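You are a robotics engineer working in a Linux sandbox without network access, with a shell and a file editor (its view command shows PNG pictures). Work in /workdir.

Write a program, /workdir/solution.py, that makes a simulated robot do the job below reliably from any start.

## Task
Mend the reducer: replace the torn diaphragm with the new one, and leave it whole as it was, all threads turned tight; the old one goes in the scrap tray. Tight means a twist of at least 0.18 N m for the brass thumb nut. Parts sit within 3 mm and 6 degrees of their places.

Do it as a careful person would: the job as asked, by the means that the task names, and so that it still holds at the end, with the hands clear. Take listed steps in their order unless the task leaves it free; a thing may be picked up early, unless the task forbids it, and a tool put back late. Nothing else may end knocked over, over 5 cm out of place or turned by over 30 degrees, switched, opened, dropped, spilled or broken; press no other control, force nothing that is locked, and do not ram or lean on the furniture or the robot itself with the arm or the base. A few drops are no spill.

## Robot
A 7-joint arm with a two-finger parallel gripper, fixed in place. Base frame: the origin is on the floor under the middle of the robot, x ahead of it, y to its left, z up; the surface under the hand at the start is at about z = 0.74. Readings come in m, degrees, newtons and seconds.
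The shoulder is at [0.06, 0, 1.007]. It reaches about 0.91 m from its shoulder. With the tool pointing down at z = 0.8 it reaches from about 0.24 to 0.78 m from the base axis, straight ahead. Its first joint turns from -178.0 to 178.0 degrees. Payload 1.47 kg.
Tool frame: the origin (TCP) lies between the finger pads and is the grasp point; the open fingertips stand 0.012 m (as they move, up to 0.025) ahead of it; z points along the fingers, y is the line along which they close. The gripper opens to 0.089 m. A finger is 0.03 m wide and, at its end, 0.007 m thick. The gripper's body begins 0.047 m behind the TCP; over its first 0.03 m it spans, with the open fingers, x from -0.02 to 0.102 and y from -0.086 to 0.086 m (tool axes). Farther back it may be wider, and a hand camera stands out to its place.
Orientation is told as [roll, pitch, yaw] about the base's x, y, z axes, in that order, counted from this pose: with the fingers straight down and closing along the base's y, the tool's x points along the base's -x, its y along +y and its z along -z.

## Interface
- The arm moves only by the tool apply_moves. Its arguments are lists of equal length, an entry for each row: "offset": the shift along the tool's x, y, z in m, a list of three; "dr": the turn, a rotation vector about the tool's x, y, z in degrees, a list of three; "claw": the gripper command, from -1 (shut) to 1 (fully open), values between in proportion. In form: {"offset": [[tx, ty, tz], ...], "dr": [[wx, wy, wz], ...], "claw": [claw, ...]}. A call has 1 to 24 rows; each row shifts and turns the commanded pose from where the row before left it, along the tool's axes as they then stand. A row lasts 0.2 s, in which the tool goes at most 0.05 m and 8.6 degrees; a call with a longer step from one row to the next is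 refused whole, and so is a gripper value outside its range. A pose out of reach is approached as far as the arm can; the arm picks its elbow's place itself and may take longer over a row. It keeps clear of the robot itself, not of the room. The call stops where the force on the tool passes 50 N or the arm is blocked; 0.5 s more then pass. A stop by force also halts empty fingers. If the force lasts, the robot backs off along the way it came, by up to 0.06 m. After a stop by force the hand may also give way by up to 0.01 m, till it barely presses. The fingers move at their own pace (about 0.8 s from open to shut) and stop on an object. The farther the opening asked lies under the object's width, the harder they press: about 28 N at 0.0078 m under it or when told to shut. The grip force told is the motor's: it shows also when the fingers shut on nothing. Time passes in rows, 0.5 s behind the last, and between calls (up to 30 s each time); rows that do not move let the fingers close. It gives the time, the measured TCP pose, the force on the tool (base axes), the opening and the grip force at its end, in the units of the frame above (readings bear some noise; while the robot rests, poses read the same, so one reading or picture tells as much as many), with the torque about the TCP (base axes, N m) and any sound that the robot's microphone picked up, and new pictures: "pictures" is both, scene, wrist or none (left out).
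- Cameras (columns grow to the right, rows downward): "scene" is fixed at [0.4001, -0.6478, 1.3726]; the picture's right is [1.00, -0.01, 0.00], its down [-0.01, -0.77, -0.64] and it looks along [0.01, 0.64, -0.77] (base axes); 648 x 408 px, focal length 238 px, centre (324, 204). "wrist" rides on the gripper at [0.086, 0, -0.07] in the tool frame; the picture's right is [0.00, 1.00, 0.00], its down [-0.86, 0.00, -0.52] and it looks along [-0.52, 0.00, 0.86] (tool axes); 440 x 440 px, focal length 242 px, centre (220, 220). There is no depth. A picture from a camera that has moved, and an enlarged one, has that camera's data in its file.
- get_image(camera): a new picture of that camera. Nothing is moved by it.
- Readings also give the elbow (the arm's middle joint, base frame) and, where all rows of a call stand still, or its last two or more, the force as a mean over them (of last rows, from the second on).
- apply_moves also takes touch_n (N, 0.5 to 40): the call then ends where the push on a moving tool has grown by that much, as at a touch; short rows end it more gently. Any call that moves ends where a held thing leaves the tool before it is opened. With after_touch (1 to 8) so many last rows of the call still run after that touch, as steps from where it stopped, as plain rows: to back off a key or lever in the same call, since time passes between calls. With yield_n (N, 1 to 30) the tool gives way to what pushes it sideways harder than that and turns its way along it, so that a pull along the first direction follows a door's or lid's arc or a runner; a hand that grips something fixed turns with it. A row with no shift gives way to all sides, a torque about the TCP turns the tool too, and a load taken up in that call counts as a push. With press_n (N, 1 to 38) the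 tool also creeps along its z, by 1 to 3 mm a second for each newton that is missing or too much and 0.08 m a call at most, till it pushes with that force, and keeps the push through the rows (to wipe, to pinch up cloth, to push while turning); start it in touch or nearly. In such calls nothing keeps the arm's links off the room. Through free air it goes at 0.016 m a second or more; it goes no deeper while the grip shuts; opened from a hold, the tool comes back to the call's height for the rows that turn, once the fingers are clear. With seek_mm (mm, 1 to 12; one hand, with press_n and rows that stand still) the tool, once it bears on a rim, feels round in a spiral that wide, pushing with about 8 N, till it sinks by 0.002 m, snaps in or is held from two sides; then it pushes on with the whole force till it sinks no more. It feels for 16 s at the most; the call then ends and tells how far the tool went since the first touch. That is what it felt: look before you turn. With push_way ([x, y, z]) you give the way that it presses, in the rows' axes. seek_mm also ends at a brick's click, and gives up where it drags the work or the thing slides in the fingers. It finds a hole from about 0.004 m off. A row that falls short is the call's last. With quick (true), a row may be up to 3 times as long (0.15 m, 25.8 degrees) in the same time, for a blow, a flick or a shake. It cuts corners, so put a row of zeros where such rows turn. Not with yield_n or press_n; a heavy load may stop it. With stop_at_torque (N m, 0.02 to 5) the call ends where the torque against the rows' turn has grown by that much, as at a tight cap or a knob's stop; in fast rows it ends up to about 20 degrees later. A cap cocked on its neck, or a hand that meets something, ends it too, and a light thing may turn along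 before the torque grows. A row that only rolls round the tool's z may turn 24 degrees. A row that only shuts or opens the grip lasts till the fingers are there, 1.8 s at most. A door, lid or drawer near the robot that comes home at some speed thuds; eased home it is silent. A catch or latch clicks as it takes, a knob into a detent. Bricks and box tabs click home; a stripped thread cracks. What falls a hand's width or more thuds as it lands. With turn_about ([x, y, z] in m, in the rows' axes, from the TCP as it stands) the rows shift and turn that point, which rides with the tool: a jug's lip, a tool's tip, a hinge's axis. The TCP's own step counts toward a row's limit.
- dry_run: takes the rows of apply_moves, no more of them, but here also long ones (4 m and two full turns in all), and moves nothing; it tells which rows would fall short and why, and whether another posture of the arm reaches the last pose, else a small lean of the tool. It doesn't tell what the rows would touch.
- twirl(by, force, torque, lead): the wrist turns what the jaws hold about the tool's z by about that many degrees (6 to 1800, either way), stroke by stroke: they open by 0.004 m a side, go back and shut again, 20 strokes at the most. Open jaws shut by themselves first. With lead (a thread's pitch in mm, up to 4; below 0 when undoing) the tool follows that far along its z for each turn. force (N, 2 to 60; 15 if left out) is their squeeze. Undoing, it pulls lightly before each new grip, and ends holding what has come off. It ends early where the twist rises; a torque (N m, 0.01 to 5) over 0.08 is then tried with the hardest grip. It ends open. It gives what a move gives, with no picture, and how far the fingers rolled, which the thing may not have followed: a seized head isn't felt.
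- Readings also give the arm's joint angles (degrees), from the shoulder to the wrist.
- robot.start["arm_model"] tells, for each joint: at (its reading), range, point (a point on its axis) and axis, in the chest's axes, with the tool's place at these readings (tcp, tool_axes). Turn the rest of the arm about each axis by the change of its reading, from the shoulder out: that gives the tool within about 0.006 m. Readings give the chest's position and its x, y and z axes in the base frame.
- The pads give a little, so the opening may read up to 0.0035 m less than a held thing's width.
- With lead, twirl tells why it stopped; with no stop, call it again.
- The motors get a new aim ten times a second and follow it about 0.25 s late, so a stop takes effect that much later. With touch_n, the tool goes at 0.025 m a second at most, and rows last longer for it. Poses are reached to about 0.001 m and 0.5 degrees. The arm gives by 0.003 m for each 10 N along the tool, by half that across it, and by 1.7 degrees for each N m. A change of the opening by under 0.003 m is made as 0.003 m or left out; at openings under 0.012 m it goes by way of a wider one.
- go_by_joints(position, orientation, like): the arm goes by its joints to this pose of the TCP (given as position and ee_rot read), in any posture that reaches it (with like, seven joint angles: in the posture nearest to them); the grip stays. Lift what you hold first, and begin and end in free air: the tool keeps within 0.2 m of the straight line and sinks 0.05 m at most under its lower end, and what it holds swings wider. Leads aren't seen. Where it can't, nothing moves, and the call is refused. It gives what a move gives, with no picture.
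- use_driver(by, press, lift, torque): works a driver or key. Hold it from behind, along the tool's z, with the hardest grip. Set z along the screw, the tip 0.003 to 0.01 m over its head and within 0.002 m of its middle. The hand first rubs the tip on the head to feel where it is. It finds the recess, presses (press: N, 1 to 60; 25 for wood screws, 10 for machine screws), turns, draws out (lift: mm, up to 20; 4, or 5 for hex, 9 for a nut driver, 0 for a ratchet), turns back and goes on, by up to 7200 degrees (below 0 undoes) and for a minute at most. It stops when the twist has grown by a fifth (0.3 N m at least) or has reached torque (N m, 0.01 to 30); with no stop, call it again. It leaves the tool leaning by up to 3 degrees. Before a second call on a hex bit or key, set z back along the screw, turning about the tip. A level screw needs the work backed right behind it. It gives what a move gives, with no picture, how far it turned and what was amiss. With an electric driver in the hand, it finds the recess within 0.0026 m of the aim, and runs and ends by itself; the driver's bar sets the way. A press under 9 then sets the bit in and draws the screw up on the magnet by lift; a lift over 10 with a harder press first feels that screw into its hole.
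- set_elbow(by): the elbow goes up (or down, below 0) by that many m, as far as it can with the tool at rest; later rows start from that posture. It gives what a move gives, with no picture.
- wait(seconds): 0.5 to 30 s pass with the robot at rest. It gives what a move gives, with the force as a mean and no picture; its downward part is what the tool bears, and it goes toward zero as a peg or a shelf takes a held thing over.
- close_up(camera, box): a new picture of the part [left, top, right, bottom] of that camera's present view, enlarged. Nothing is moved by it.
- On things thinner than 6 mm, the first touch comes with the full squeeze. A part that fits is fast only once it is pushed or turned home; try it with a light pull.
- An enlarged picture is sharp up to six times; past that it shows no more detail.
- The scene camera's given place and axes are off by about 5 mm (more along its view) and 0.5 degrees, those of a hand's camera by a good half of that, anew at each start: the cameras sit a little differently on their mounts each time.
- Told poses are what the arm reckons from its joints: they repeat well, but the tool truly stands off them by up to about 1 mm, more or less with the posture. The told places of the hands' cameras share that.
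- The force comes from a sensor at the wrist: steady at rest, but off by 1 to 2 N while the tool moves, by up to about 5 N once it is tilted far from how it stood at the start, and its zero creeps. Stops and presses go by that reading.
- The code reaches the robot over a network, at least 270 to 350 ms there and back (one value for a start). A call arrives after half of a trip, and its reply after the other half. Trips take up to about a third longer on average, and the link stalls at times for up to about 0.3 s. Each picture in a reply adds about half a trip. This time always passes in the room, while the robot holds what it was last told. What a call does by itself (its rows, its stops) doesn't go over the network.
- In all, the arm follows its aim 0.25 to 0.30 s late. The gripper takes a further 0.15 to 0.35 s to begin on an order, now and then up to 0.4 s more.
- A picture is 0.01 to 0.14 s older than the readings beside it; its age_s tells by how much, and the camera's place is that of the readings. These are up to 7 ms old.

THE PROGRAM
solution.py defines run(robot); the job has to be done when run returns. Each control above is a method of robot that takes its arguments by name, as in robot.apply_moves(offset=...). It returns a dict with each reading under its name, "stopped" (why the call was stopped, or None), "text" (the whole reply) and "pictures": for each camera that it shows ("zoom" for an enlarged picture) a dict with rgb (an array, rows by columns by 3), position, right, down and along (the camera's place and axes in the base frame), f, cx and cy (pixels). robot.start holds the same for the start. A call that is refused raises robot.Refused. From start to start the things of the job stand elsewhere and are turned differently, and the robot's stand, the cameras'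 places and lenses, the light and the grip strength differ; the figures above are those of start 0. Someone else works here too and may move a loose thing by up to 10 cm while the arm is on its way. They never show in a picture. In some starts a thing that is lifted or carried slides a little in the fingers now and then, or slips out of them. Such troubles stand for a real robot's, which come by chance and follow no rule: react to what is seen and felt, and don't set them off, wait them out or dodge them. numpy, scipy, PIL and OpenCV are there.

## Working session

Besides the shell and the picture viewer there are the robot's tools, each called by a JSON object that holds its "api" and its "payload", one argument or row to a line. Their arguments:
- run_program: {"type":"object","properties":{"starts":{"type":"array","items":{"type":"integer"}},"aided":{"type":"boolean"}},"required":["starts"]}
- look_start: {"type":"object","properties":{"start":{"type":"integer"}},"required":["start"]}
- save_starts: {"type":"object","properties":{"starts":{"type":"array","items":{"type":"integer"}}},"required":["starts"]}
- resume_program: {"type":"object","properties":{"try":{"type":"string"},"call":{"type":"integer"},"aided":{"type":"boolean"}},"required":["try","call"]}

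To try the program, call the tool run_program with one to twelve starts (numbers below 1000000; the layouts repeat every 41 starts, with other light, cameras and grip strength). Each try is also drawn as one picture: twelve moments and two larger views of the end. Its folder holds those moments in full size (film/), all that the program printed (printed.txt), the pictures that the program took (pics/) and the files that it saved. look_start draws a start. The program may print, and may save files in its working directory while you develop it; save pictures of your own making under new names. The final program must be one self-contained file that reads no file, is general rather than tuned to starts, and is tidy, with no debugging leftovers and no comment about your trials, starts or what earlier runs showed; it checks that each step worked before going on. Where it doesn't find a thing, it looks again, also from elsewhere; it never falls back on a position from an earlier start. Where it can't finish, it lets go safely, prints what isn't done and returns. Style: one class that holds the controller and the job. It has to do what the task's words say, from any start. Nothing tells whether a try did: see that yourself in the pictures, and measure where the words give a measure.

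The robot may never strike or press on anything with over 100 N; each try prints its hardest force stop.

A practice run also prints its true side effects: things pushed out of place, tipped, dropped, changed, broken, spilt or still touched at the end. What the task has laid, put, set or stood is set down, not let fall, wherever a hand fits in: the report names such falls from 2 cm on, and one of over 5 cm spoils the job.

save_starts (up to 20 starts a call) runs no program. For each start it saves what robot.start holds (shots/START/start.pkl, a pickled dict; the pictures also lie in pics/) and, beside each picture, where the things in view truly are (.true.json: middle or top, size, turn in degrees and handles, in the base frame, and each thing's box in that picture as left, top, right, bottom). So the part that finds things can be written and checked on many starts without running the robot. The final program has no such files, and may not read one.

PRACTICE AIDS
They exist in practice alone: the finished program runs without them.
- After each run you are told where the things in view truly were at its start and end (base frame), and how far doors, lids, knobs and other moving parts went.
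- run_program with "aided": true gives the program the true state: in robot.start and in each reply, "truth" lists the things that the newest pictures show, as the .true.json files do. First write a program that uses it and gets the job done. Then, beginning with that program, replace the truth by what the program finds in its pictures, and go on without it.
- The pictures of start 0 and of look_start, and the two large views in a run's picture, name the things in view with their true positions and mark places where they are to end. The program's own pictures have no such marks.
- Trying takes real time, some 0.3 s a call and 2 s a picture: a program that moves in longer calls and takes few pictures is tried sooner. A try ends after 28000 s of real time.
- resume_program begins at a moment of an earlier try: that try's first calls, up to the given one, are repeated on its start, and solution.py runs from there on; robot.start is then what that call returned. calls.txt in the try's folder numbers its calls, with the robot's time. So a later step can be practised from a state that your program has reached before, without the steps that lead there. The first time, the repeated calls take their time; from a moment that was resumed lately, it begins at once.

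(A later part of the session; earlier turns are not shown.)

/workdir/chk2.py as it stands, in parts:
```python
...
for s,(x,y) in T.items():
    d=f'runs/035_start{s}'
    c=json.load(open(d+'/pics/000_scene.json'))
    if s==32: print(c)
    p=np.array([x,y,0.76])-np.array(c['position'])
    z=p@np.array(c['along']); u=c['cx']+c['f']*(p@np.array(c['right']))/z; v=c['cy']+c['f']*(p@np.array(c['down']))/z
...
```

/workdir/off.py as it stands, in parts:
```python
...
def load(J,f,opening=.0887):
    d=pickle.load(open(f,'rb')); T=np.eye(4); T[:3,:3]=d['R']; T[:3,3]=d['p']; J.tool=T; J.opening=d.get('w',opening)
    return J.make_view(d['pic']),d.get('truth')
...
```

View /workdir/pics/tray.png

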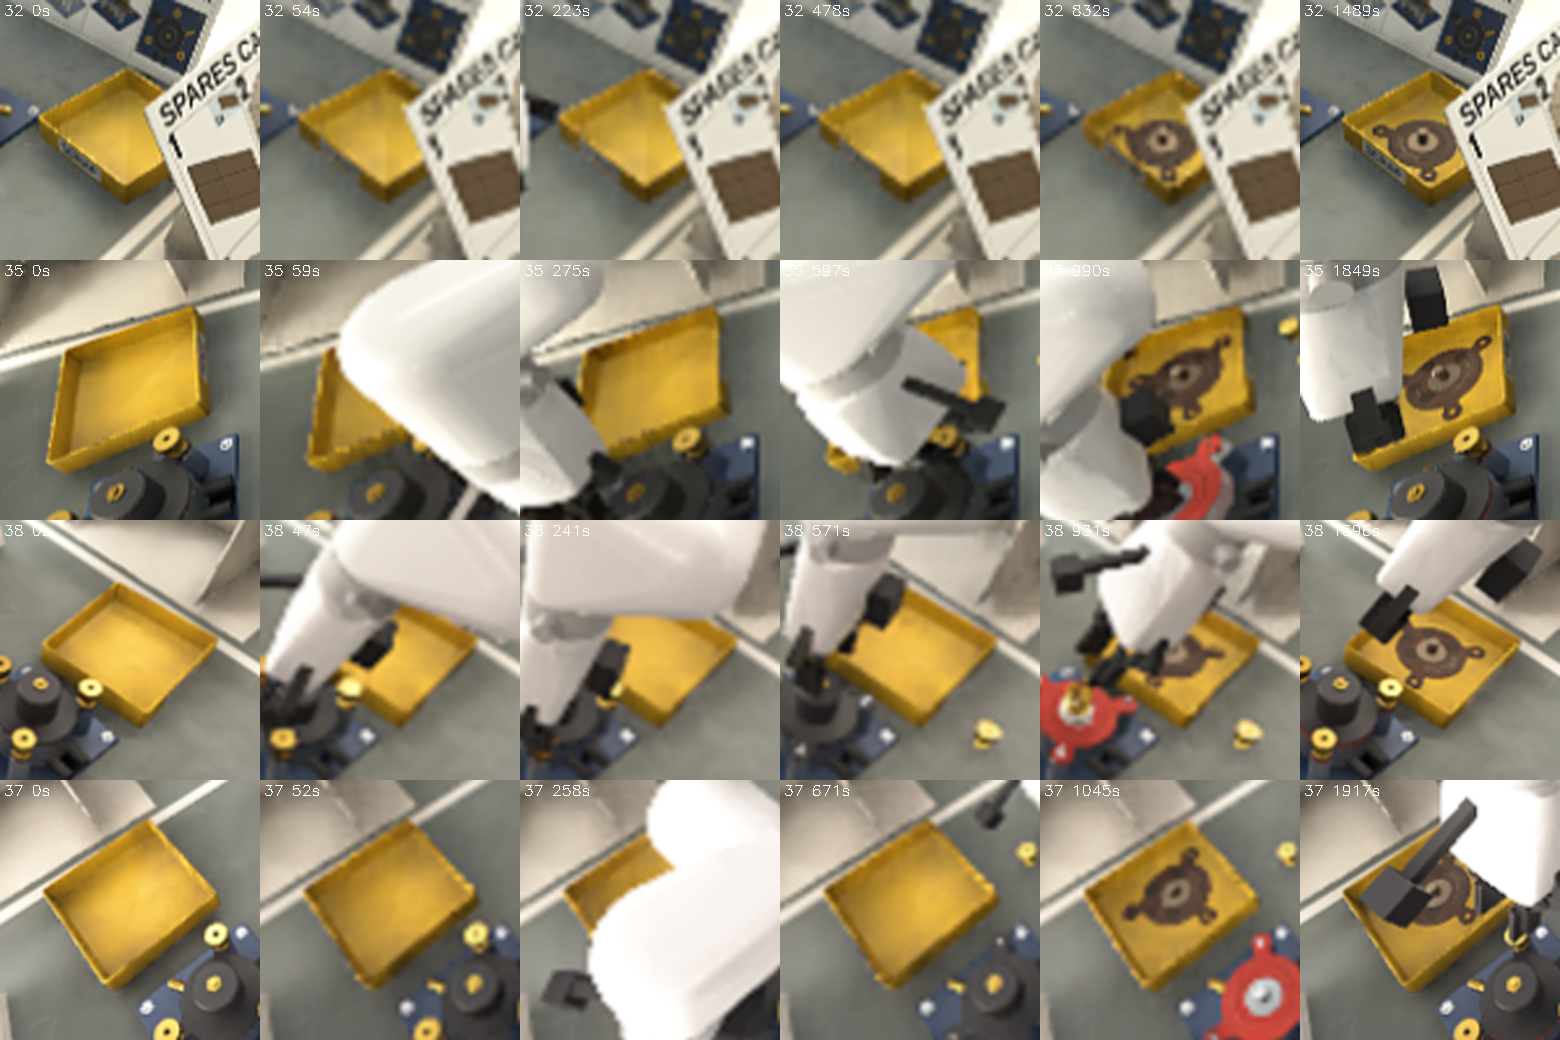

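```bash
cd /workdir && grep -n "tray" solution.py | cut -c1-150; sed -n '/def choose_place/,/^    def insert/p' solution.py | head -150
```

```text
4:nuts. The stack is taken apart onto the bench, the old diaphragm is laid in the scrap tray, and
111:# The room that the reducer's body (plate, flange, posts, studs, fittings) and the tray take up.
123:# How far a fitted pose may stray from its guess: three shifts and three turns.
163:        self.base = self.tray = self.ground = self.bare = self.room = None
299:        part.pose, part.astray = self.tool @ self.in_hand, True
405:        things = [(BODY, self.base), (TRAY, self.tray)]
746:        """Places within reach that look like the reducer's blue plate, best if the tray is near."""
753:        plate, beside, tray = (
756:        score = (np.minimum(plate, 1.2 - plate) - 2 * beside) * np.clip(tray / 0.05, 0.3, 1) * within
856:            self.tray = self.tray_in(view) if self.tray is None else self.tray
877:    def tray_in(self, view):
878:        """The pose of the scrap tray's floor if the view shows its whole rim, else None."""
899:    def find_tray(self):
900:        for point in self.search_points(self.tray):
903:                tray = self.tray_in(self.look())
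904:                if tray is None:
906:                self.tray = tray
907:                if self.gap(tray[:3, 3], point) < 0.03:
909:                point = tray[:3, 3]
910:        raise Trouble("the scrap tray was not found")
918:                      pose=home, place=None, astray=False, grip_opening=0.0, blocked=[])
955:                if other.name != part.name and other.pose is not None and not other.astray]
1008:        if "brass" in self.colours(part) and self.tray is not None:
1009:            over_tray = self.apply(np.linalg.inv(self.tray), points + (view.eye - points) * 0.06)
1010:            score *= abs(over_tray[..., :2]).max(axis=-1) > TRAY_SIDE / 2
1082:        stands = part.pose is not None and not part.astray and self.tilt(part.pose) < 8
1096:                    part.kind, part.shape, part.pose, part.astray = kind, SHAPES[kind], pose, False
1184:            part.astray = True
1285:        """Look for a bare place for a part, or for the tray if it is scrap."""
1287:            self.find_tray()
1288:            part.place = self.tray
1303:            self.set_down(self.amid_tray())
1309:    def amid_tray(self):
1310:        """The pose of the held part that keeps it farthest from the tray's walls."""
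1311:        turn = self.outward(self.tray[:3, 3]) - self.heading(self.tool)
1313:        x, y, radius, _, _ = self.cylinders(self.held.shape, np.linalg.inv(self.tray) @ target).T
1315:        target[:3, 3] -= self.tray[:3, :2] @ middle + UP * (target[2, 3] - self.tray[2, 3])
1505:            return self.lean(self.choose_grasp(part, self.tray, 0))
1519:        """Take a part off the reducer, until it is seen on its place on the bench or in the tray."""
1536:            fell = part.astray
1559:                spring.pose, spring.astray = spring.under.pose, True
    def choose_place(self, part):
        """Look for a bare place for a part, or for the tray if it is scrap."""
        if part is self.scrap:
            self.find_tray()
            part.place = self.tray
            return
        for _ in range(3):
            aim = self.free_place(part)[:3, 3]
            self.travel(self.vantage(aim, 0.3, lean=10), None if self.held else FULL_OPENING)
            self.map_bench(self.look())
            part.place = self.free_place(part)
            if self.gap(part.place[:3, 3], aim) < 0.05:
                return

    def park(self):
        """Put the held part in its place: standing, turned as it was, or else nearer to standing than before."""
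        part, axis = self.held, self.in_hand[:3, 2]
        lean = self.wrap(self.bearing((-axis[2], axis[0])) - 30) + 30
        if part is self.scrap:
            self.set_down(self.amid_tray())
        elif LEAST_LEAN < lean < 35:
            self.set_down(self.facing(part.place @ self.pose(turn=UP * self.bearing(part.pose[:3, 0]))))
        else:
            self.set_down(self.righted(lean))

    def amid_tray(self):
        """The pose of the held part that keeps it farthest from the tray's walls."""
        turn = self.outward(self.tray[:3, 3]) - self.heading(self.tool)
        target = self.upright(self.tool @ self.in_hand, turn)
        x, y, radius, _, _ = self.cylinders(self.held.shape, np.linalg.inv(self.tray) @ target).T
        middle = [((line - radius).min() + (line + radius).max()) / 2 for line in (x, y)]
        target[:3, 3] -= self.tray[:3, :2] @ middle + UP * (target[2, 3] - self.tray[2, 3])
        return target

    def righted(self, lean):
        """The pose on its place for a held part that would stand with the hand at this lean.

        If the hand cannot lean nearly so far, the part goes on its side, turned for a better grasp.
        """
        part, point = self.held, self.held.place[:3, 3]
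        stands = LEAST_LEAN - 20 < lean < MOST_LEAN + 20
        lean = np.clip(lean if stands else lean - np.copysign(90, lean), LEAST_LEAN, MOST_LEAN)
        options = []
        for turn in range(-90, 91, 30):
            target = self.hand(point, self.outward(point) + turn, lean) @ self.in_hand
            bottom = self.lowest(part, target)
            target[:3, 3] += point - np.append(self.apply(target, UP * part.shape.band)[:2], bottom)
            cost = self.strain(self.tool_for(target), part)
            if not stands:
                cost += self.strain(self.grasp_pose(part, target, self.bearing(target[:3, 2]), LEAST_LEAN), part)
            options.append((cost, target))
        return min(options, key=lambda option: option[0])[1]

    def insert(self):
```

```bash
cd /workdir && cat > chk3.py <<'E'
import cv2, numpy as np, glob, json, os, sys
T={32:(0.775,-0.049,-99),35:(0.762,0.002,-84)}
ims=[]
for s,(x,y,a) in T.items():
    d=f'runs/035_start{s}'
    times={int(l.split()[0]):l.split()[1] for l in open(d+'/calls.txt')}
    for f in sorted(glob.glob(d+'/pics/*.json')):
        if 'scene' in f: continue
        c=json.load(open(f)); n=int(os.path.basename(f)[:3])
        def pr(P):
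            p=np.array(P)-np.array(c['position']); z=p@np.array(c['along'])
            return np.array([c['cx']+c['f']*(p@np.array(c['right']))/z, c['cy']+c['f']*(p@np.array(c['down']))/z])
        im=cv2.imread(f[:-4]+'png'); u=pr([x,y,0.75])
        if not (0<u[0]<im.shape[1]*1.1 and 0<u[1]<im.shape[0]): continue
        R=np.radians(a); q=[pr([x+0.0825*(i*np.cos(R)-j*np.sin(R)),y+0.0825*(i*np.sin(R)+j*np.cos(R)),0.775]) for i,j in((1,1),(1,-1),(-1,-1),(-1,1))]
        cv2.polylines(im,[np.int32(q)],True,(255,0,255),1)
        im=cv2.resize(im,(320,320)); cv2.putText(im,f'{s} #{n} {times.get(n)}s',(3,15),0,0.5,(0,0,255),2); ims.append(im); print(s,n,times.get(n))
while len(ims)%5: ims.append(np.zeros_like(ims[0]))
cv2.imwrite('pics/tray.png',np.vstack([np.hstack(ims[i:i+5]) for i in range(0,len(ims),5)]))
E
python3 chk3.py | tr '\n' ';'
```

```text
32 0 None;32 4 7.0;32 14 22.0;32 24 40.6;32 27 46.3;32 308 719.4;32 339 794.0;32 356 838.7;32 362 850.5;32 364 855.0;32 368 862.6;35 0 None;35 4 7.4;35 12 17.8;35 14 22.4;35 24 39.7;35 27 45.2;35 29 47.4;35 42 77.5;35 271 635.0;35 407 968.5;35 424 1002.0;35 430 1014.5;35 432 1016.6;35 435 1021.8;35 539 1264.0;35 542 1273.9;
```

View /workdir/pics/tray.png

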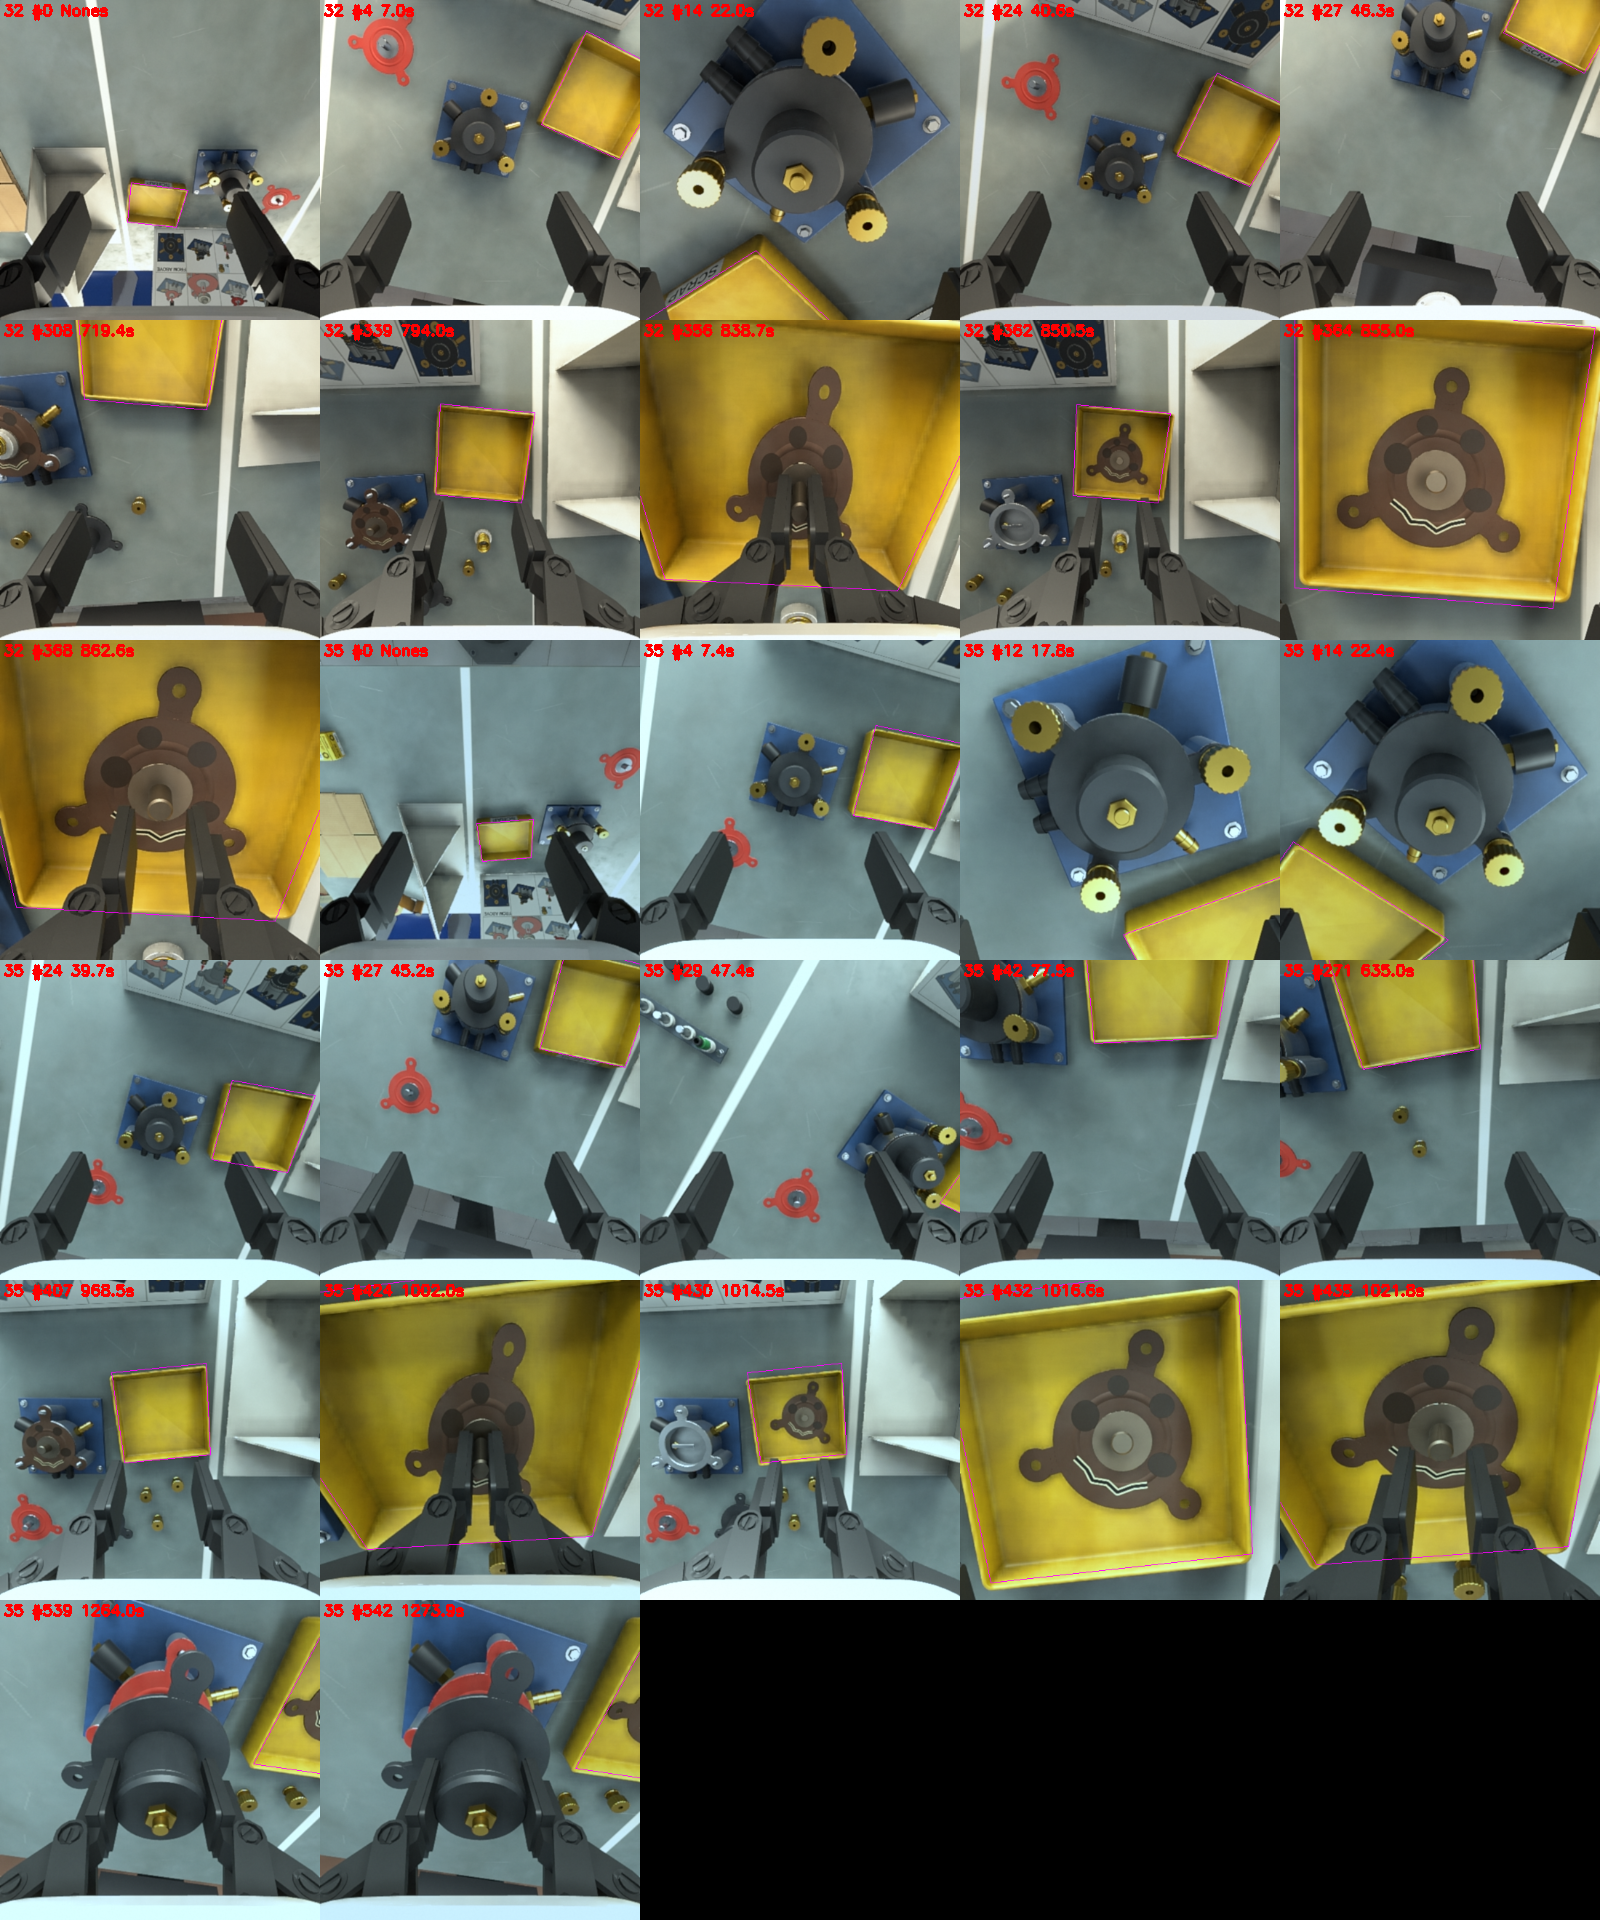

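```bash
cd /workdir && cmp solution.py runs/035_start30/solution.py && echo same; grep -nE "open\(|imwrite|imread|pickle|truth|time\.|TODO|debug" solution.py; grep -n "print(" solution.py; sed -n 400,1000p solution.py
```

```text
same
1495:        print(f"The {nut.name} is tightened to {highest:.2f} N m.")
1602:                print(f"Trying again: {setback}.")
1626:            print("The diaphragm is replaced and the reducer is whole and tight.")
1629:            print(f"Stopped: {trouble}. Not done: {', '.join(undone) or 'the whole job'}.")
        points = [(x, y, b[2]) for a, b in boxes
                  for x in np.linspace(a[0], b[0], 5) for y in np.linspace(a[1], b[1], 3)]
        probes = np.insert(self.apply(tool, points + PALM + WRIST), 2, 0.0, axis=1)
        if loaded:
            probes = np.vstack([probes, self.cylinders(part.shape, tool @ self.in_hand)[:, :4]])
        things = [(BODY, self.base), (TRAY, self.tray)]
        things += [(other.shape, other.pose) for other in self.parts if other is not part]
        things = np.vstack([self.cylinders(shape, pose) for shape, pose in things if pose is not None])
        near = cdist(probes[:, :2], things[:, :2]) < probes[:, 2:3] + things[:, 2] + margin
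        return np.where(near, things[:, 4], self.bench).max(axis=1) - probes[:, 3]

    def within_reach(self, tool):
        """Whether the arm can come down to this pose from above."""
        turn = abs(self.heading(tool) - self.outward(tool[:3, 3]))
        return (turn <= MOST_TURN and self.lean(tool) < MOST_LEAN + 1
                and self.reaches(tool) and self.reaches(self.raised(self.overhead(tool), 0.01)))

    def strain(self, tool, part):
        """How ill a tool pose at a part suits, for things in the way and for the turn of the wrist."""
        if not self.within_reach(tool):
            return np.inf
        turn = abs(self.heading(tool) - self.outward(tool[:3, 3]))
        return np.maximum(self.intrusions(tool, part, 0.002, loaded=False) - 0.001, 0).sum() / 0.002 + turn / 90

    def hover(self, tool):
        """The pose at the height where hand and load just pass over what is under them."""
        load = self.cylinders(self.held.shape, tool @ self.in_hand)
        cells = np.clip((load[:, :2] - self.ground[0, 0, :2]) / MAP_CELL + 0.5, 0, len(self.room) - 1).astype(int)
        cluttered = np.any(self.room[cells[:, 1], cells[:, 0]] < load[:, 2] + CLEARANCE)
        over_clutter = self.bench + 0.02 * cluttered - load[:, 3].min()
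        return self.raised(tool, max(self.intrusions(tool, self.held, CLEARANCE).max(), over_clutter) + CLEARANCE)

    def chain(self, stops, step, turn):
        return [tool for a, b in zip(stops, stops[1:]) for tool in self.line(a, b, step, turn)]

    def lowest_way(self, goal):
        """The path to goal, straight or round the reducer, on which the held part would fall least far."""
        def exposure(stops):
            tools = [self.hover(tool) for tool in self.chain(stops, 0.01, 180)]
            return sum(((tool @ self.in_hand)[2, 3] - self.bench) ** 3 + (not self.reaches(tool)) for tool in tools)

        level = self.raised(goal, self.tool[2, 3] - goal[2, 3])
        straight = self.line(self.tool, level, 0.01)
        halfway = straight[len(straight) // 2]
        detours = [[self.tool, self.pose((point - halfway[:3, 3]) * (1, 1, 0)) @ halfway, level]
                   for point in self.apply(self.base, 0.12 * self.circle(24))]
        stops = min([[self.tool, level]] + detours, key=lambda stops: exposure(stops) * (1 + 0.15 * len(stops)))
        tools = np.array([self.hover(tool) for tool in [self.tool] + self.chain(stops, 0.005, 2.6)])
        tools[:, 2, 3] = grey_closing(tools[:, 2, 3], 13, mode="nearest")
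        path = self.chain([self.tool, *tools], 0.0051, 2.7)
        return path[2:-1:3] + path[-1:]

    def carry(self, goal):
        if not (self.follow(self.lowest_way(goal), touch_n=8) and self.move(goal, 0.005, touch_n=6)):
            raise Setback("the arm was stopped on its way")
    # ---------------------------------------------------------------- pictures

    def make_view(self, picture, on_hand=True):
        """A picture with its camera, corrected for the camera's true seat and colour cast."""
        axes = np.array([picture["right"], picture["down"], picture["along"]], float)
        view = Record(
            rgb=cv2.GaussianBlur(np.asarray(picture["rgb"], np.float32), (0, 0), 0.9),
            told=(np.array(picture["position"], float), axes, picture["f"]),
            centre=np.array([picture["cx"], picture["cy"]]) - 0.5,
            tool=self.tool if on_hand else None, opening=self.opening,
            load=self.held and (self.held.shape, self.tool @ self.in_hand))
        self.seat_camera(view, self.mount if on_hand else np.zeros(7))
        if on_hand:
            view.rgb *= self.white_balance
        return view

    @staticmethod
    def seat_camera(view, mount):
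        """Apply the camera's errors to a view: a shift, a turn and a change of focal length."""
        eye, axes, f = view.told
        view.eye = eye + axes.T @ mount[:3]
        view.axes = Rotation.from_rotvec(mount[3:6]).as_matrix() @ axes
        view.f = f * (1 + mount[6])

    def look(self, point=None, radius=0.0):
        """A wrist picture: the whole view, or enlarged to this radius round a point."""
        if point is not None:
            whole, camera = self.robot.start["pictures"]["wrist"], self.tool @ self.camera_in_tool
            lens = Record(told=(camera[:3, 3], camera[:3, :3].T, whole["f"]), centre=(whole["cx"], whole["cy"]))
            self.seat_camera(lens, self.mount)
            size = len(whole["rgb"])
            half = int(max(size / 12 + 1, radius * lens.f / max(0.03, (point - lens.eye) @ lens.axes[2])))
            if half < 0.45 * size:
                x, y = (int(c) for c in np.clip(self.project(lens, point), half, size - half))
                reply = self.robot.close_up(camera="wrist", box=[x - half, y - half, x + half, y + half])
                return self.make_view(reply["pictures"]["zoom"])
        return self.make_view(self.robot.get_image(camera="wrist")["pictures"]["wrist"])

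    @staticmethod
    def project(view, points):
        seen = (np.asarray(points) - view.eye) @ view.axes.T
        return view.centre + view.f * seen[..., :2] / np.maximum(seen[..., 2:], 1e-3)

    @staticmethod
    def sample(image, pixels):
        """Image values at a two-dimensional array of pixel positions."""
        pixels = np.asarray(pixels, np.float32)
        return cv2.remap(image, pixels[..., 0], pixels[..., 1], cv2.INTER_LINEAR,
                         borderMode=cv2.BORDER_REPLICATE)

    def in_sight(self, view, points, shape=None):
        """Which points (of this shape) are in the picture and not hidden by the gripper or its load."""
        pixels = self.project(view, points)
        seen = np.all((pixels > 2) & (pixels < np.array(view.rgb.shape[1::-1]) - 3), axis=-1)
        if view.tool is None:
            return seen
        if view.load and view.load[0] is not shape:
            to_load = np.linalg.inv(view.load[1])
            seen &= ~self.hidden(view.load[0], self.apply(to_load, points), self.apply(to_load, view.eye), 0.0015)
        to_tool = np.linalg.inv(view.tool)
        eye = self.apply(to_tool, view.eye)
        rays = self.apply(to_tool, points) - eye + 1e-9
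        for corner, opposite in self.finger_boxes(view.opening) + [((-0.05, -0.2, -0.2), (0.042, 0.2, -0.058))]:
            a, b = (np.array(corner) - eye) / rays, (np.array(opposite) - eye) / rays
            enter, leave = np.minimum(a, b).max(axis=-1), np.maximum(a, b).min(axis=-1)
            seen &= ~((enter < leave) & (enter < 1) & (leave > 0))
        return seen

    @staticmethod
    def tint(rgb, colour, bench=USUAL_BRIGHTNESS):
        """How well each pixel has this colour, from 0 to 1; bench is the bench's brightness."""
        r, g, b = np.moveaxis(rgb + 6, -1, 0)
        warm, yellow = (r - g) / (r + g), (g - b) / (g + b)
        light = rgb.mean(axis=-1) / bench

        def ramp(value, low, high):
            return np.clip((value - low) / (high - low), 0, 1)

        grey = ramp(np.hypot(warm, yellow), 0.2, 0.12)
        return {
            "brass": lambda: ramp(yellow, 0.1, 0.24) * ramp(warm, -0.02, 0.02) * ramp(warm - yellow, 0.05, -0.05),
            "red": lambda: ramp(warm, 0.2, 0.36) * ramp(yellow, 0.3, 0.2),
            "brown": lambda: ramp(warm, 0.06, 0.12) * ramp(warm, 0.36, 0.3) * ramp(yellow, 0.2, 0.12),
            "blue": lambda: ramp((b - r) / (b + r), 0.12, 0.24),
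            "white": lambda: grey * ramp(light, 1.1, 1.3),
            "black": lambda: grey * ramp(light, 0.9, 0.72),
        }[colour]().astype(np.float32)

    @staticmethod
    def balance(colours):
        """The gains that turn the commonest of these colours grey."""
        level = np.log(colours + 1)
        return np.exp(np.median(level.mean(axis=1, keepdims=True) - level, axis=0))

    def plan_view(self, view, centre, half, cell):
        """The picture laid out on the level plane through centre: points, colours, what is seen."""
        steps = np.arange(-round(half / cell), round(half / cell) + 1) * cell
        x, y = np.meshgrid(steps, steps)
        points = np.stack([x, y, np.zeros_like(x)], axis=-1) + centre
        return points, self.sample(view.rgb, self.project(view, points)), self.in_sight(view, points)

    @staticmethod
    def ring_mean(values, seen, inner, outer):
        """The mean of the seen values in a ring (radii in cells) round each cell."""
        steps = np.arange(-int(outer), int(outer) + 1)
        distance = np.hypot(*np.meshgrid(steps, steps))
        ring = ((distance >= inner) & (distance <= outer)).astype(np.float32)
        total, count = (cv2.filter2D(np.float32(layer), -1, ring, borderType=cv2.BORDER_CONSTANT)
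                        for layer in (values * seen, seen))
        return total / np.maximum(count, 0.6 * ring.sum())

    def spot_score(self, plan, seen, colours, radius):
        """How much each cell looks like the middle of a lone patch of these colours and this radius (in cells)."""
        bench = np.median(plan[seen]) if seen.any() else USUAL_BRIGHTNESS
        patch = np.max([self.tint(plan, colour, bench) for colour in colours], axis=0)
        return self.ring_mean(patch, seen, 0.4 * radius, radius) - self.ring_mean(patch, seen, 1.6 * radius, 2 * radius)

    @staticmethod
    def peaks(score, points, least, spacing, count):
        """The best places of a score map, kept apart by spacing, as (score, point)."""
        score, found = score.copy(), []
        while len(found) < count and score.max() > least:
            best = np.unravel_index(score.argmax(), score.shape)
            found.append((float(score[best]), points[best]))
            score[np.linalg.norm(points - points[best], axis=-1) < spacing] = -np.inf
        return found

    # ---------------------------------------------------------------- outline fitting

    def outline(self, shape, pose, view):
        """The visible edge points of a shape and their tangents, in the shape's own frame."""
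        eye = self.apply(np.linalg.inv(pose), view.eye)
        points, tangents = [], []

        def add_rim(x, y, radius, height, facing):
            outward = self.circle(int(np.clip(radius * 5000, 32, 110)))
            rim = (x, y, height) + radius * outward
            keep = facing * np.sum((eye - rim) * outward, axis=1) >= 0
            if radius > 0.03 or x or y:
                for stud in np.array(STUDS) / STUD_CIRCLE:
                    along, across = rim[:, :2] @ stud, rim[:, :2] @ (-stud[1], stud[0])
                    keep &= ~((along > 0.04) & (along < 0.055) & (abs(across) < 0.0105))
            points.append(rim[keep])
            tangents.append(np.cross(UP, outward[keep]))

        for x, y, radius, bottom, top in shape.solids:
            for height, end_seen in ((top, eye[2] > top), (bottom, eye[2] < bottom)):
                only_outer = shape.blot or top - bottom < 0.0025
                add_rim(x, y, radius, height, (-1 if only_outer else 0) if end_seen else 1)
            distance = np.hypot(eye[0] - x, eye[1] - y)
            if top - bottom > 0.008 and distance > 1.2 * radius:
                heights = np.arange(bottom + 0.001, top, 0.0015)
                for side in (-1, 1):
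                    angle = np.arctan2(eye[1] - y, eye[0] - x) + side * np.arccos(radius / distance)
                    foot = (x + radius * np.cos(angle), y + radius * np.sin(angle), 0)
                    points.append(foot + np.outer(heights, UP))
                    tangents.append(np.tile(UP, (len(heights), 1)))
        for x, y, radius, height in shape.bores:
            add_rim(x, y, radius, height if eye[2] > height else 0.0, 0)
        points, tangents = np.concatenate(points), np.concatenate(tangents)
        keep = self.in_sight(view, self.apply(pose, points), shape) & ~self.hidden(shape, points, eye)
        return points[keep], tangents[keep]

    @staticmethod
    def hidden(shape, points, eye, margin=-0.0003):
        """Which points the shape's solids, grown by margin, hide from the eye (shape's frame)."""
        rays = eye - points + 1e-9
        covered = np.zeros(points.shape[:-1], bool)
        for x, y, radius, bottom, top in shape.solids + shape.bulk:
            a = (bottom - margin - points[..., 2]) / rays[..., 2]
            b = (top + margin - points[..., 2]) / rays[..., 2]
            enter, leave = np.maximum(np.minimum(a, b), 0), np.maximum(a, b)
            offset, level = points[..., :2] - (x, y), rays[..., :2]
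            nearest = np.clip(-np.sum(offset * level, axis=-1) / np.sum(level ** 2, axis=-1), enter, leave)
            miss = np.linalg.norm(offset + nearest[..., None] * level, axis=-1)
            covered |= (leave > enter) & (miss < radius + margin)
        return covered

    def edge_image(self, view, part, pose):
        """The image in which a part's edges are sought."""
        image = np.sqrt(view.rgb + 4) * 22
        if not part.shape.blot:
            return image
        if part.colour == "brass":
            image[:] = 80
        size = 2 * int(0.003 * view.f / np.linalg.norm(pose[:3, 3] - view.eye)) + 1
        patch = cv2.morphologyEx(self.tint(view.rgb, "brass"), cv2.MORPH_CLOSE,
                                 cv2.getStructuringElement(cv2.MORPH_ELLIPSE, (size, size)))
        return image * (1 - cv2.GaussianBlur(patch, (0, 0), 1.2)[..., None])

    def edge_pixels(self, view, pose, points, tangents):
        """Where edge points fall in the picture, and the edges' normals there."""
        pixels = self.project(view, self.apply(pose, points))
        along = self.project(view, self.apply(pose, points + 1e-4 * tangents)) - pixels
        along /= np.linalg.norm(along, axis=1, keepdims=True) + 1e-12
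        return pixels, along[:, ::-1] * (1, -1)

    def match(self, view, image, part, guesses, reach, level):
        """Slide each guessed outline over the picture; the best matches as (score, pose).

        A match keeps its height if level is set, and otherwise its distance from the camera.
        """
< truncated lines 263-340 >
..."The pose near one of the guesses that suits the views best, and its share of edges."""
        if not guesses:
            return None, 0.0
        images = [self.edge_image(view, part, guesses[0]) for view in views]
        starts = self.match(views[-1], images[-1], part, guesses, reach, level=frame is None)
        fits = [self.refine(views, images, part, start, np.eye(3) if frame is None else frame, slack)
                for _, start in starts[:10 if slack is TUMBLED else 4]]
        return max(fits, key=lambda entry: entry[1], default=(guesses[0], 0.0))

    # ---------------------------------------------------------------- the workplace

    def reducer_candidates(self, view):
        """Places within reach that look like the reducer's blue plate, best if the tray is near."""
        points, colours, seen = self.plan_view(view, np.append(self.shoulder[:2], self.bench), 0.95, MAP_CELL)
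        distance = self.gaps(points, self.shoulder)
        within = (distance > 0.35) & (distance < 0.8)
        if not np.any(seen & within):
            return []
        colours *= self.balance(colours[seen & within])
        plate, beside, tray = (
            self.ring_mean(self.tint(colours, colour), seen, inner / MAP_CELL, outer / MAP_CELL)
            for colour, inner, outer in (("blue", 0.045, 0.09), ("blue", 0.115, 0.16), ("brass", 0.12, 0.3)))
        score = (np.minimum(plate, 1.2 - plate) - 2 * beside) * np.clip(tray / 0.05, 0.3, 1) * within
        return self.peaks(score, points, 0.04, 0.15, 2)

    def face(self, bearing):
        """Take the working posture: hand down, its camera on the far side."""
        self.take_posture(self.hand(self.apply(self.pose(self.shoulder, UP * bearing), (0.42, 0, 0.07)), bearing))

    def reducer_places(self):
        """Where to look for the reducer: by the scene camera, then by sweeping the bench."""
        ahead = self.outward(self.tool[:3, 3])
        for _, point in self.reducer_candidates(self.make_view(self.robot.start["pictures"]["scene"], False)):
            if abs(self.wrap(self.outward(point) - ahead)) < 110:
                yield point
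        for bearing in ahead + np.array([0, 35, 70, -35, -70]):
            self.face(bearing)
            self.travel(self.vantage(self.apply(self.pose(UP * self.bench, UP * bearing), (0.65, 0, 0)), 0.4))
            yield from (point for _, point in self.reducer_candidates(self.look()))

    def find_reducer(self):
        for point in self.reducer_places():
            self.face(self.outward(point))
            for lean in (20, 38):  # Glare may hide a nut from one direction.
                self.travel(self.vantage(point, 0.36, lean=lean))
                self.white_balance[:] = 1
                _, colours, seen = self.plan_view(self.look(), point, 0.25, MAP_CELL)
                self.white_balance = self.balance(colours[seen])
                self.base = self.nut_triangle(self.look(point + UP * 0.07, 0.13), point)
                if self.base is not None and self.calibrate():
                    return
        raise Trouble("the reducer was not found")

    def nut_triangle(self, view, near):
        """The reducer's pose from the heads of its three nuts, or None."""
        cell, nut = 0.001, SHAPES["nut"]
        points, colours, seen = self.plan_view(view, near + UP * (NUT_HEIGHT + nut.height), 0.13, cell)
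        heads = [point for _, point in self.peaks(self.spot_score(colours, seen, ["brass"], nut.radius / cell),
                                                  points, 0.3, 0.02, 6)]
        for three in combinations(heads, 3):
            centre = np.mean(three, axis=0)
            if all(abs(self.gap(head, centre) - STUD_CIRCLE) < 0.005 for head in three):
                yaw = np.angle(sum(complex(*(head - centre)[:2]) ** 3 for head in three), deg=True) / 3
                outward = self.outward(centre)
                return self.pose(np.append(centre[:2], self.bench), UP * (outward + self.wrap(yaw - outward, 120)))
        return None

    def calibrate(self):
        """Find the reducer's exact pose and the camera's errors from views of the nuts from all round."""
        head = self.altered(SHAPES["nut"], solids=SHAPES["nut"].solids[:1])
        tops = np.array([(x, y, NUT_HEIGHT + head.height) for x, y in STUDS])
        middle, sightings = self.apply(self.base, tops.mean(axis=0)), []
        for turn, lean, distance in ((0, 25, 0.28), (0, 30, 0.17), (55, 8, 0.2), (120, 0, 0.19), (0, 0, 0.16),
                                     (-120, 0, 0.19), (-55, 8, 0.2)):
            self.travel(self.vantage(middle, distance, self.outward(middle) + turn, lean))
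            view = self.look(middle, 0.09)
            for top in tops:
                guess = self.base @ self.pose(top - UP * head.height)
                pose, share = self.fit([view], Record(kind="nut", shape=head), [guess], 0.012, STANDING)
                if share > 0.2:
                    sightings.append((view, top, self.project(view, self.apply(pose, UP * head.height))))
        spread = np.array([0.004, 0.004, 0.006, 0.006, 0.006, 0.006, 0.02, 0.02, 0.02, 0.001, 5.0])

        def placed(values):
            return self.pose(values[7:10]) @ self.base @ self.pose(turn=UP * values[10])

        def misses(values):
            result = []
            for view, top, pixel in sightings:
                self.seat_camera(view, values[:7])
                point = self.apply(placed(values), top)
                result.extend((self.project(view, point) - pixel) * np.linalg.norm(point - view.eye) / view.f)
            return np.append(np.divide(result, 0.0003), values / spread)

        if len(sightings) < 12:
            return False
        solution = least_squares(misses, np.zeros(11), x_scale=spread, loss="soft_l1", f_scale=1.5)
        if np.median(abs(solution.fun)) > 2:
            return False
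        self.mount, self.base = solution.x[:7], placed(solution.x)
        self.bench = self.base[2, 3]
        return True

    def map_bench(self, view):
        """Record which of the bench that this view shows is bare."""
        self.ground, colours, seen = self.plan_view(view, self.base[:3, 3], 0.45, MAP_CELL)
        if self.bare is None:
            self.bare = np.zeros_like(seen)
        seen = cv2.erode(np.uint8(seen), np.ones((5, 5))) > 0
        level = np.log(colours + 10)
        contrast = cv2.morphologyEx(level, cv2.MORPH_GRADIENT, np.ones((3, 3))).max(axis=-1)
        smooth = cv2.GaussianBlur(level, (0, 0), 0.8)
        green, yellow = smooth @ (-0.5, 1, -0.5), smooth @ (1, 0, -1)
        self.bare[seen] = ((abs(green) < 0.04) & (abs(yellow) < 0.3) & (contrast < 0.25))[seen]
        self.room = cv2.distanceTransform(np.uint8(self.bare), cv2.DIST_L2, 5) * MAP_CELL

    def survey_bench(self):
        outward = self.pose(self.base[:3, 3], UP * self.outward(self.base[:3, 3]))
        for ahead in (0.06, -0.16):
            self.travel(self.vantage(self.apply(outward, (ahead, 0, 0)), 0.38))
            view = self.look()
            self.map_bench(view)
            self.tray = self.tray_in(view) if self.tray is None else self.tray

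    def free_place(self, part):
        """A bare place for a part between the robot and the reducer, with room for the hand."""
        room = self.room.copy()
        for other in self.parts:
            for pose in (other.pose, other.place):
                if other is not part and pose is not None:
                    room = np.minimum(room, self.gaps(self.ground, pose[:3, 3]) - other.shape.radius)
        room -= part.shape.radius
        wanted = 0.02 if part.shape.radius > 0.05 else 0.04
        from_reducer, from_robot = self.gaps(self.ground, self.base[:3, 3]), self.gaps(self.ground, self.shoulder)
        allowed = (room > 0.55 * wanted) & (from_robot > 0.32) & (from_robot < 0.62)
        allowed &= (from_reducer > 0.2) & (from_reducer < 0.345 - part.shape.radius)
        if not allowed.any():
            if part.place is None:
                raise Trouble(f"there is no room to put the {part.name} down")
            return part.place
        cost = from_reducer + 0.2 * from_robot + 5 * np.maximum(wanted - room, 0)
        return self.pose(self.ground[allowed][cost[allowed].argmin()])

    def tray_in(self, view):
        """The pose of the scrap tray's floor if the view shows its whole rim, else None."""
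        cell = 0.002
        points, colours, seen = self.plan_view(view, self.base[:3, 3] + UP * TRAY_HEIGHT, 0.5, cell)
        yellow = np.uint8((self.tint(colours, "brass") > 0.5) & seen)
        yellow = cv2.morphologyEx(yellow, cv2.MORPH_OPEN, np.ones((3, 3)))
        for contour in cv2.findContours(yellow, cv2.RETR_EXTERNAL, cv2.CHAIN_APPROX_SIMPLE)[0]:
            middle, sides, yaw = cv2.minAreaRect(contour)
            if all(abs(side * cell - TRAY_SIDE) < 0.02 for side in sides):
                position = points[0, 0] + np.append(np.multiply(middle, cell), TRAY_FLOOR - TRAY_HEIGHT)
                return self.pose(position, UP * yaw)
        return None

    def search_points(self, last_pose):
        """Where to aim the camera in search of a thing: its last place first, then all round the reducer."""
        outward = self.pose(self.base[:3, 3], UP * self.outward(self.base[:3, 3]))
        points = list(self.apply(outward, [(x, y, 0) for x in (0.05, -0.2) for y in (0.2, 0, -0.2)]))
        if last_pose is None:
            return points
        last = np.append(last_pose[:2, 3], self.bench)
        return [last] + sorted(points, key=lambda point: self.gap(point, last))

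    def find_tray(self):
        for point in self.search_points(self.tray):
            for _ in range(3):
                self.travel(self.vantage(point, 0.36))
                tray = self.tray_in(self.look())
                if tray is None:
                    break
                self.tray = tray
                if self.gap(tray[:3, 3], point) < 0.03:
                    return
                point = tray[:3, 3]
        raise Trouble("the scrap tray was not found")

    # ---------------------------------------------------------------- finding parts

    def add_part(self, name, kind, colour, home, lead=0.0, under=None):
        """A part of the job. Its home is on the part under it, over pins that begin lead above that."""
        home = self.base @ self.pose(home)
        part = Record(name=name, kind=kind, shape=SHAPES[kind], colour=colour, home=home, lead=lead, under=under,
                      pose=home, place=None, astray=False, grip_opening=0.0, blocked=[])
        self.parts.append(part)
        return part

    def on_stack(self, part):
        return self.gap(part.pose[:3, 3], self.base[:3, 3]) < 0.03

    def middle(self, part, pose=None):
        return self.apply(part.pose if pose is None else pose, UP * part.shape.height / 2)

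    @staticmethod
    def colours(part):
        return [part.colour] + ["brass"] * (part.kind == "seat with spring")

    def has_colour(self, views, part, pose):
        """Whether the part's silhouette stands out by its colour in one of the views; another may show only glare."""
        shape, to_part = part.shape, np.linalg.inv(pose)
        steps = np.linspace(-1, 1, 50) * (np.hypot(shape.radius, shape.height / 2) + 0.006)
        for view in views:
            grid = self.middle(part, pose) + np.stack(np.meshgrid(steps, steps), axis=-1) @ view.axes[:2]
            beyond, eye = self.apply(to_part, 2 * grid - view.eye), self.apply(to_part, view.eye)
            inside, rim, near = (self.hidden(shape, beyond, eye, margin) & self.in_sight(view, grid, shape)
                                 for margin in (-0.0005, 0.0015, 0.005))
            if inside.any() and (around := near & ~rim).any():
                rgb = self.sample(view.rgb, self.project(view, grid))
                bench = max(np.median(rgb[around]), USUAL_BRIGHTNESS)
                patch = np.max([self.tint(rgb, colour, bench) for colour in self.colours(part)], axis=0)
                if patch[inside].mean() - 0.5 * patch[around].mean() > 0.3:
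                    return True
        return False

    def lowest(self, part, pose):
        return self.cylinders(part.shape, pose)[:, 3].min()

    def others(self, part):
        """The other parts whose places are known."""
        return [other for other in self.parts
                if other.name != part.name and other.pose is not None and not other.astray]

    def is_taken(self, part, pose):
        """Whether another part is where this one would be in this pose, so that it was mistaken for it."""
        others = self.others(part)
        if part.shape.period:
            return any(self.gap(other.pose[:3, 3], pose[:3, 3]) < 0.006
                       for other in others if other.shape.period and not self.on_stack(other))
        x, y, radius, _, top = np.transpose([self.cylinders(other.shape, other.pose)[0] for other in others])
        over = self.gaps(np.column_stack([x, y]), self.middle(part, pose)) < radius + 0.002
        return np.any(over & (top > self.lowest(part, pose) + 0.003))

    def measure(self, part, lean):
        """Locate a part that stands near its last pose, from above and aslant. Returns the grasp, or None."""
        shape = part.shape
        self.travel(self.vantage(self.middle(part), 0.2), FULL_OPENING)
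        views = [self.look(self.middle(part), shape.radius + 0.03)]
        turns = range(-60, 60, 3) if shape.period else [0]
        guesses = [self.slid(self.upright(part.pose, turn), views[0].eye, rise)
                   for turn in turns for rise in (-0.01, 0, 0.01)]
        pose, share = self.fit(views, part, guesses, 0.015, STANDING)
        if share < LEAST_SHARE:
            return None
        last, part.pose = part.pose, pose
        grasp = self.approach(part, lean)
        views.append(self.look(self.middle(part), shape.radius + 0.02))
        guesses = [self.slid(part.pose, views[0].eye, rise) for rise in np.arange(-0.012, 0.016, 0.0015)]
        pose, share = self.settle(views, part, *self.fit(views, part, guesses, 0.001, LOOSE))
        if share < shape.sure or not self.has_colour(views, part, pose) or self.is_taken(part, pose):
            part.pose = last
            return None
        part.pose = pose
        better = self.choose_grasp(part, pose, lean)
        return better if better[:3, 1] @ grasp[:3, 1] > 0.99 else self.approach(part, lean)

    def settle(self, views, part, pose, share):
        """A fitted pose and its share, made upright if its tilt is within the error of the fit."""
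        if share and self.tilt(pose) < (1.5 if part.shape.period else 5):
            pose, upright_share = self.fit(views, part, [self.upright(pose)], 0, STANDING)
            share = max(share, upright_share)
        return pose, share

    def behind(self, view, point):
        """The point of the bench that a view shows behind this one."""
        return self.slid(self.pose(point), view.eye, self.bench - point[2])[:3, 3]
```

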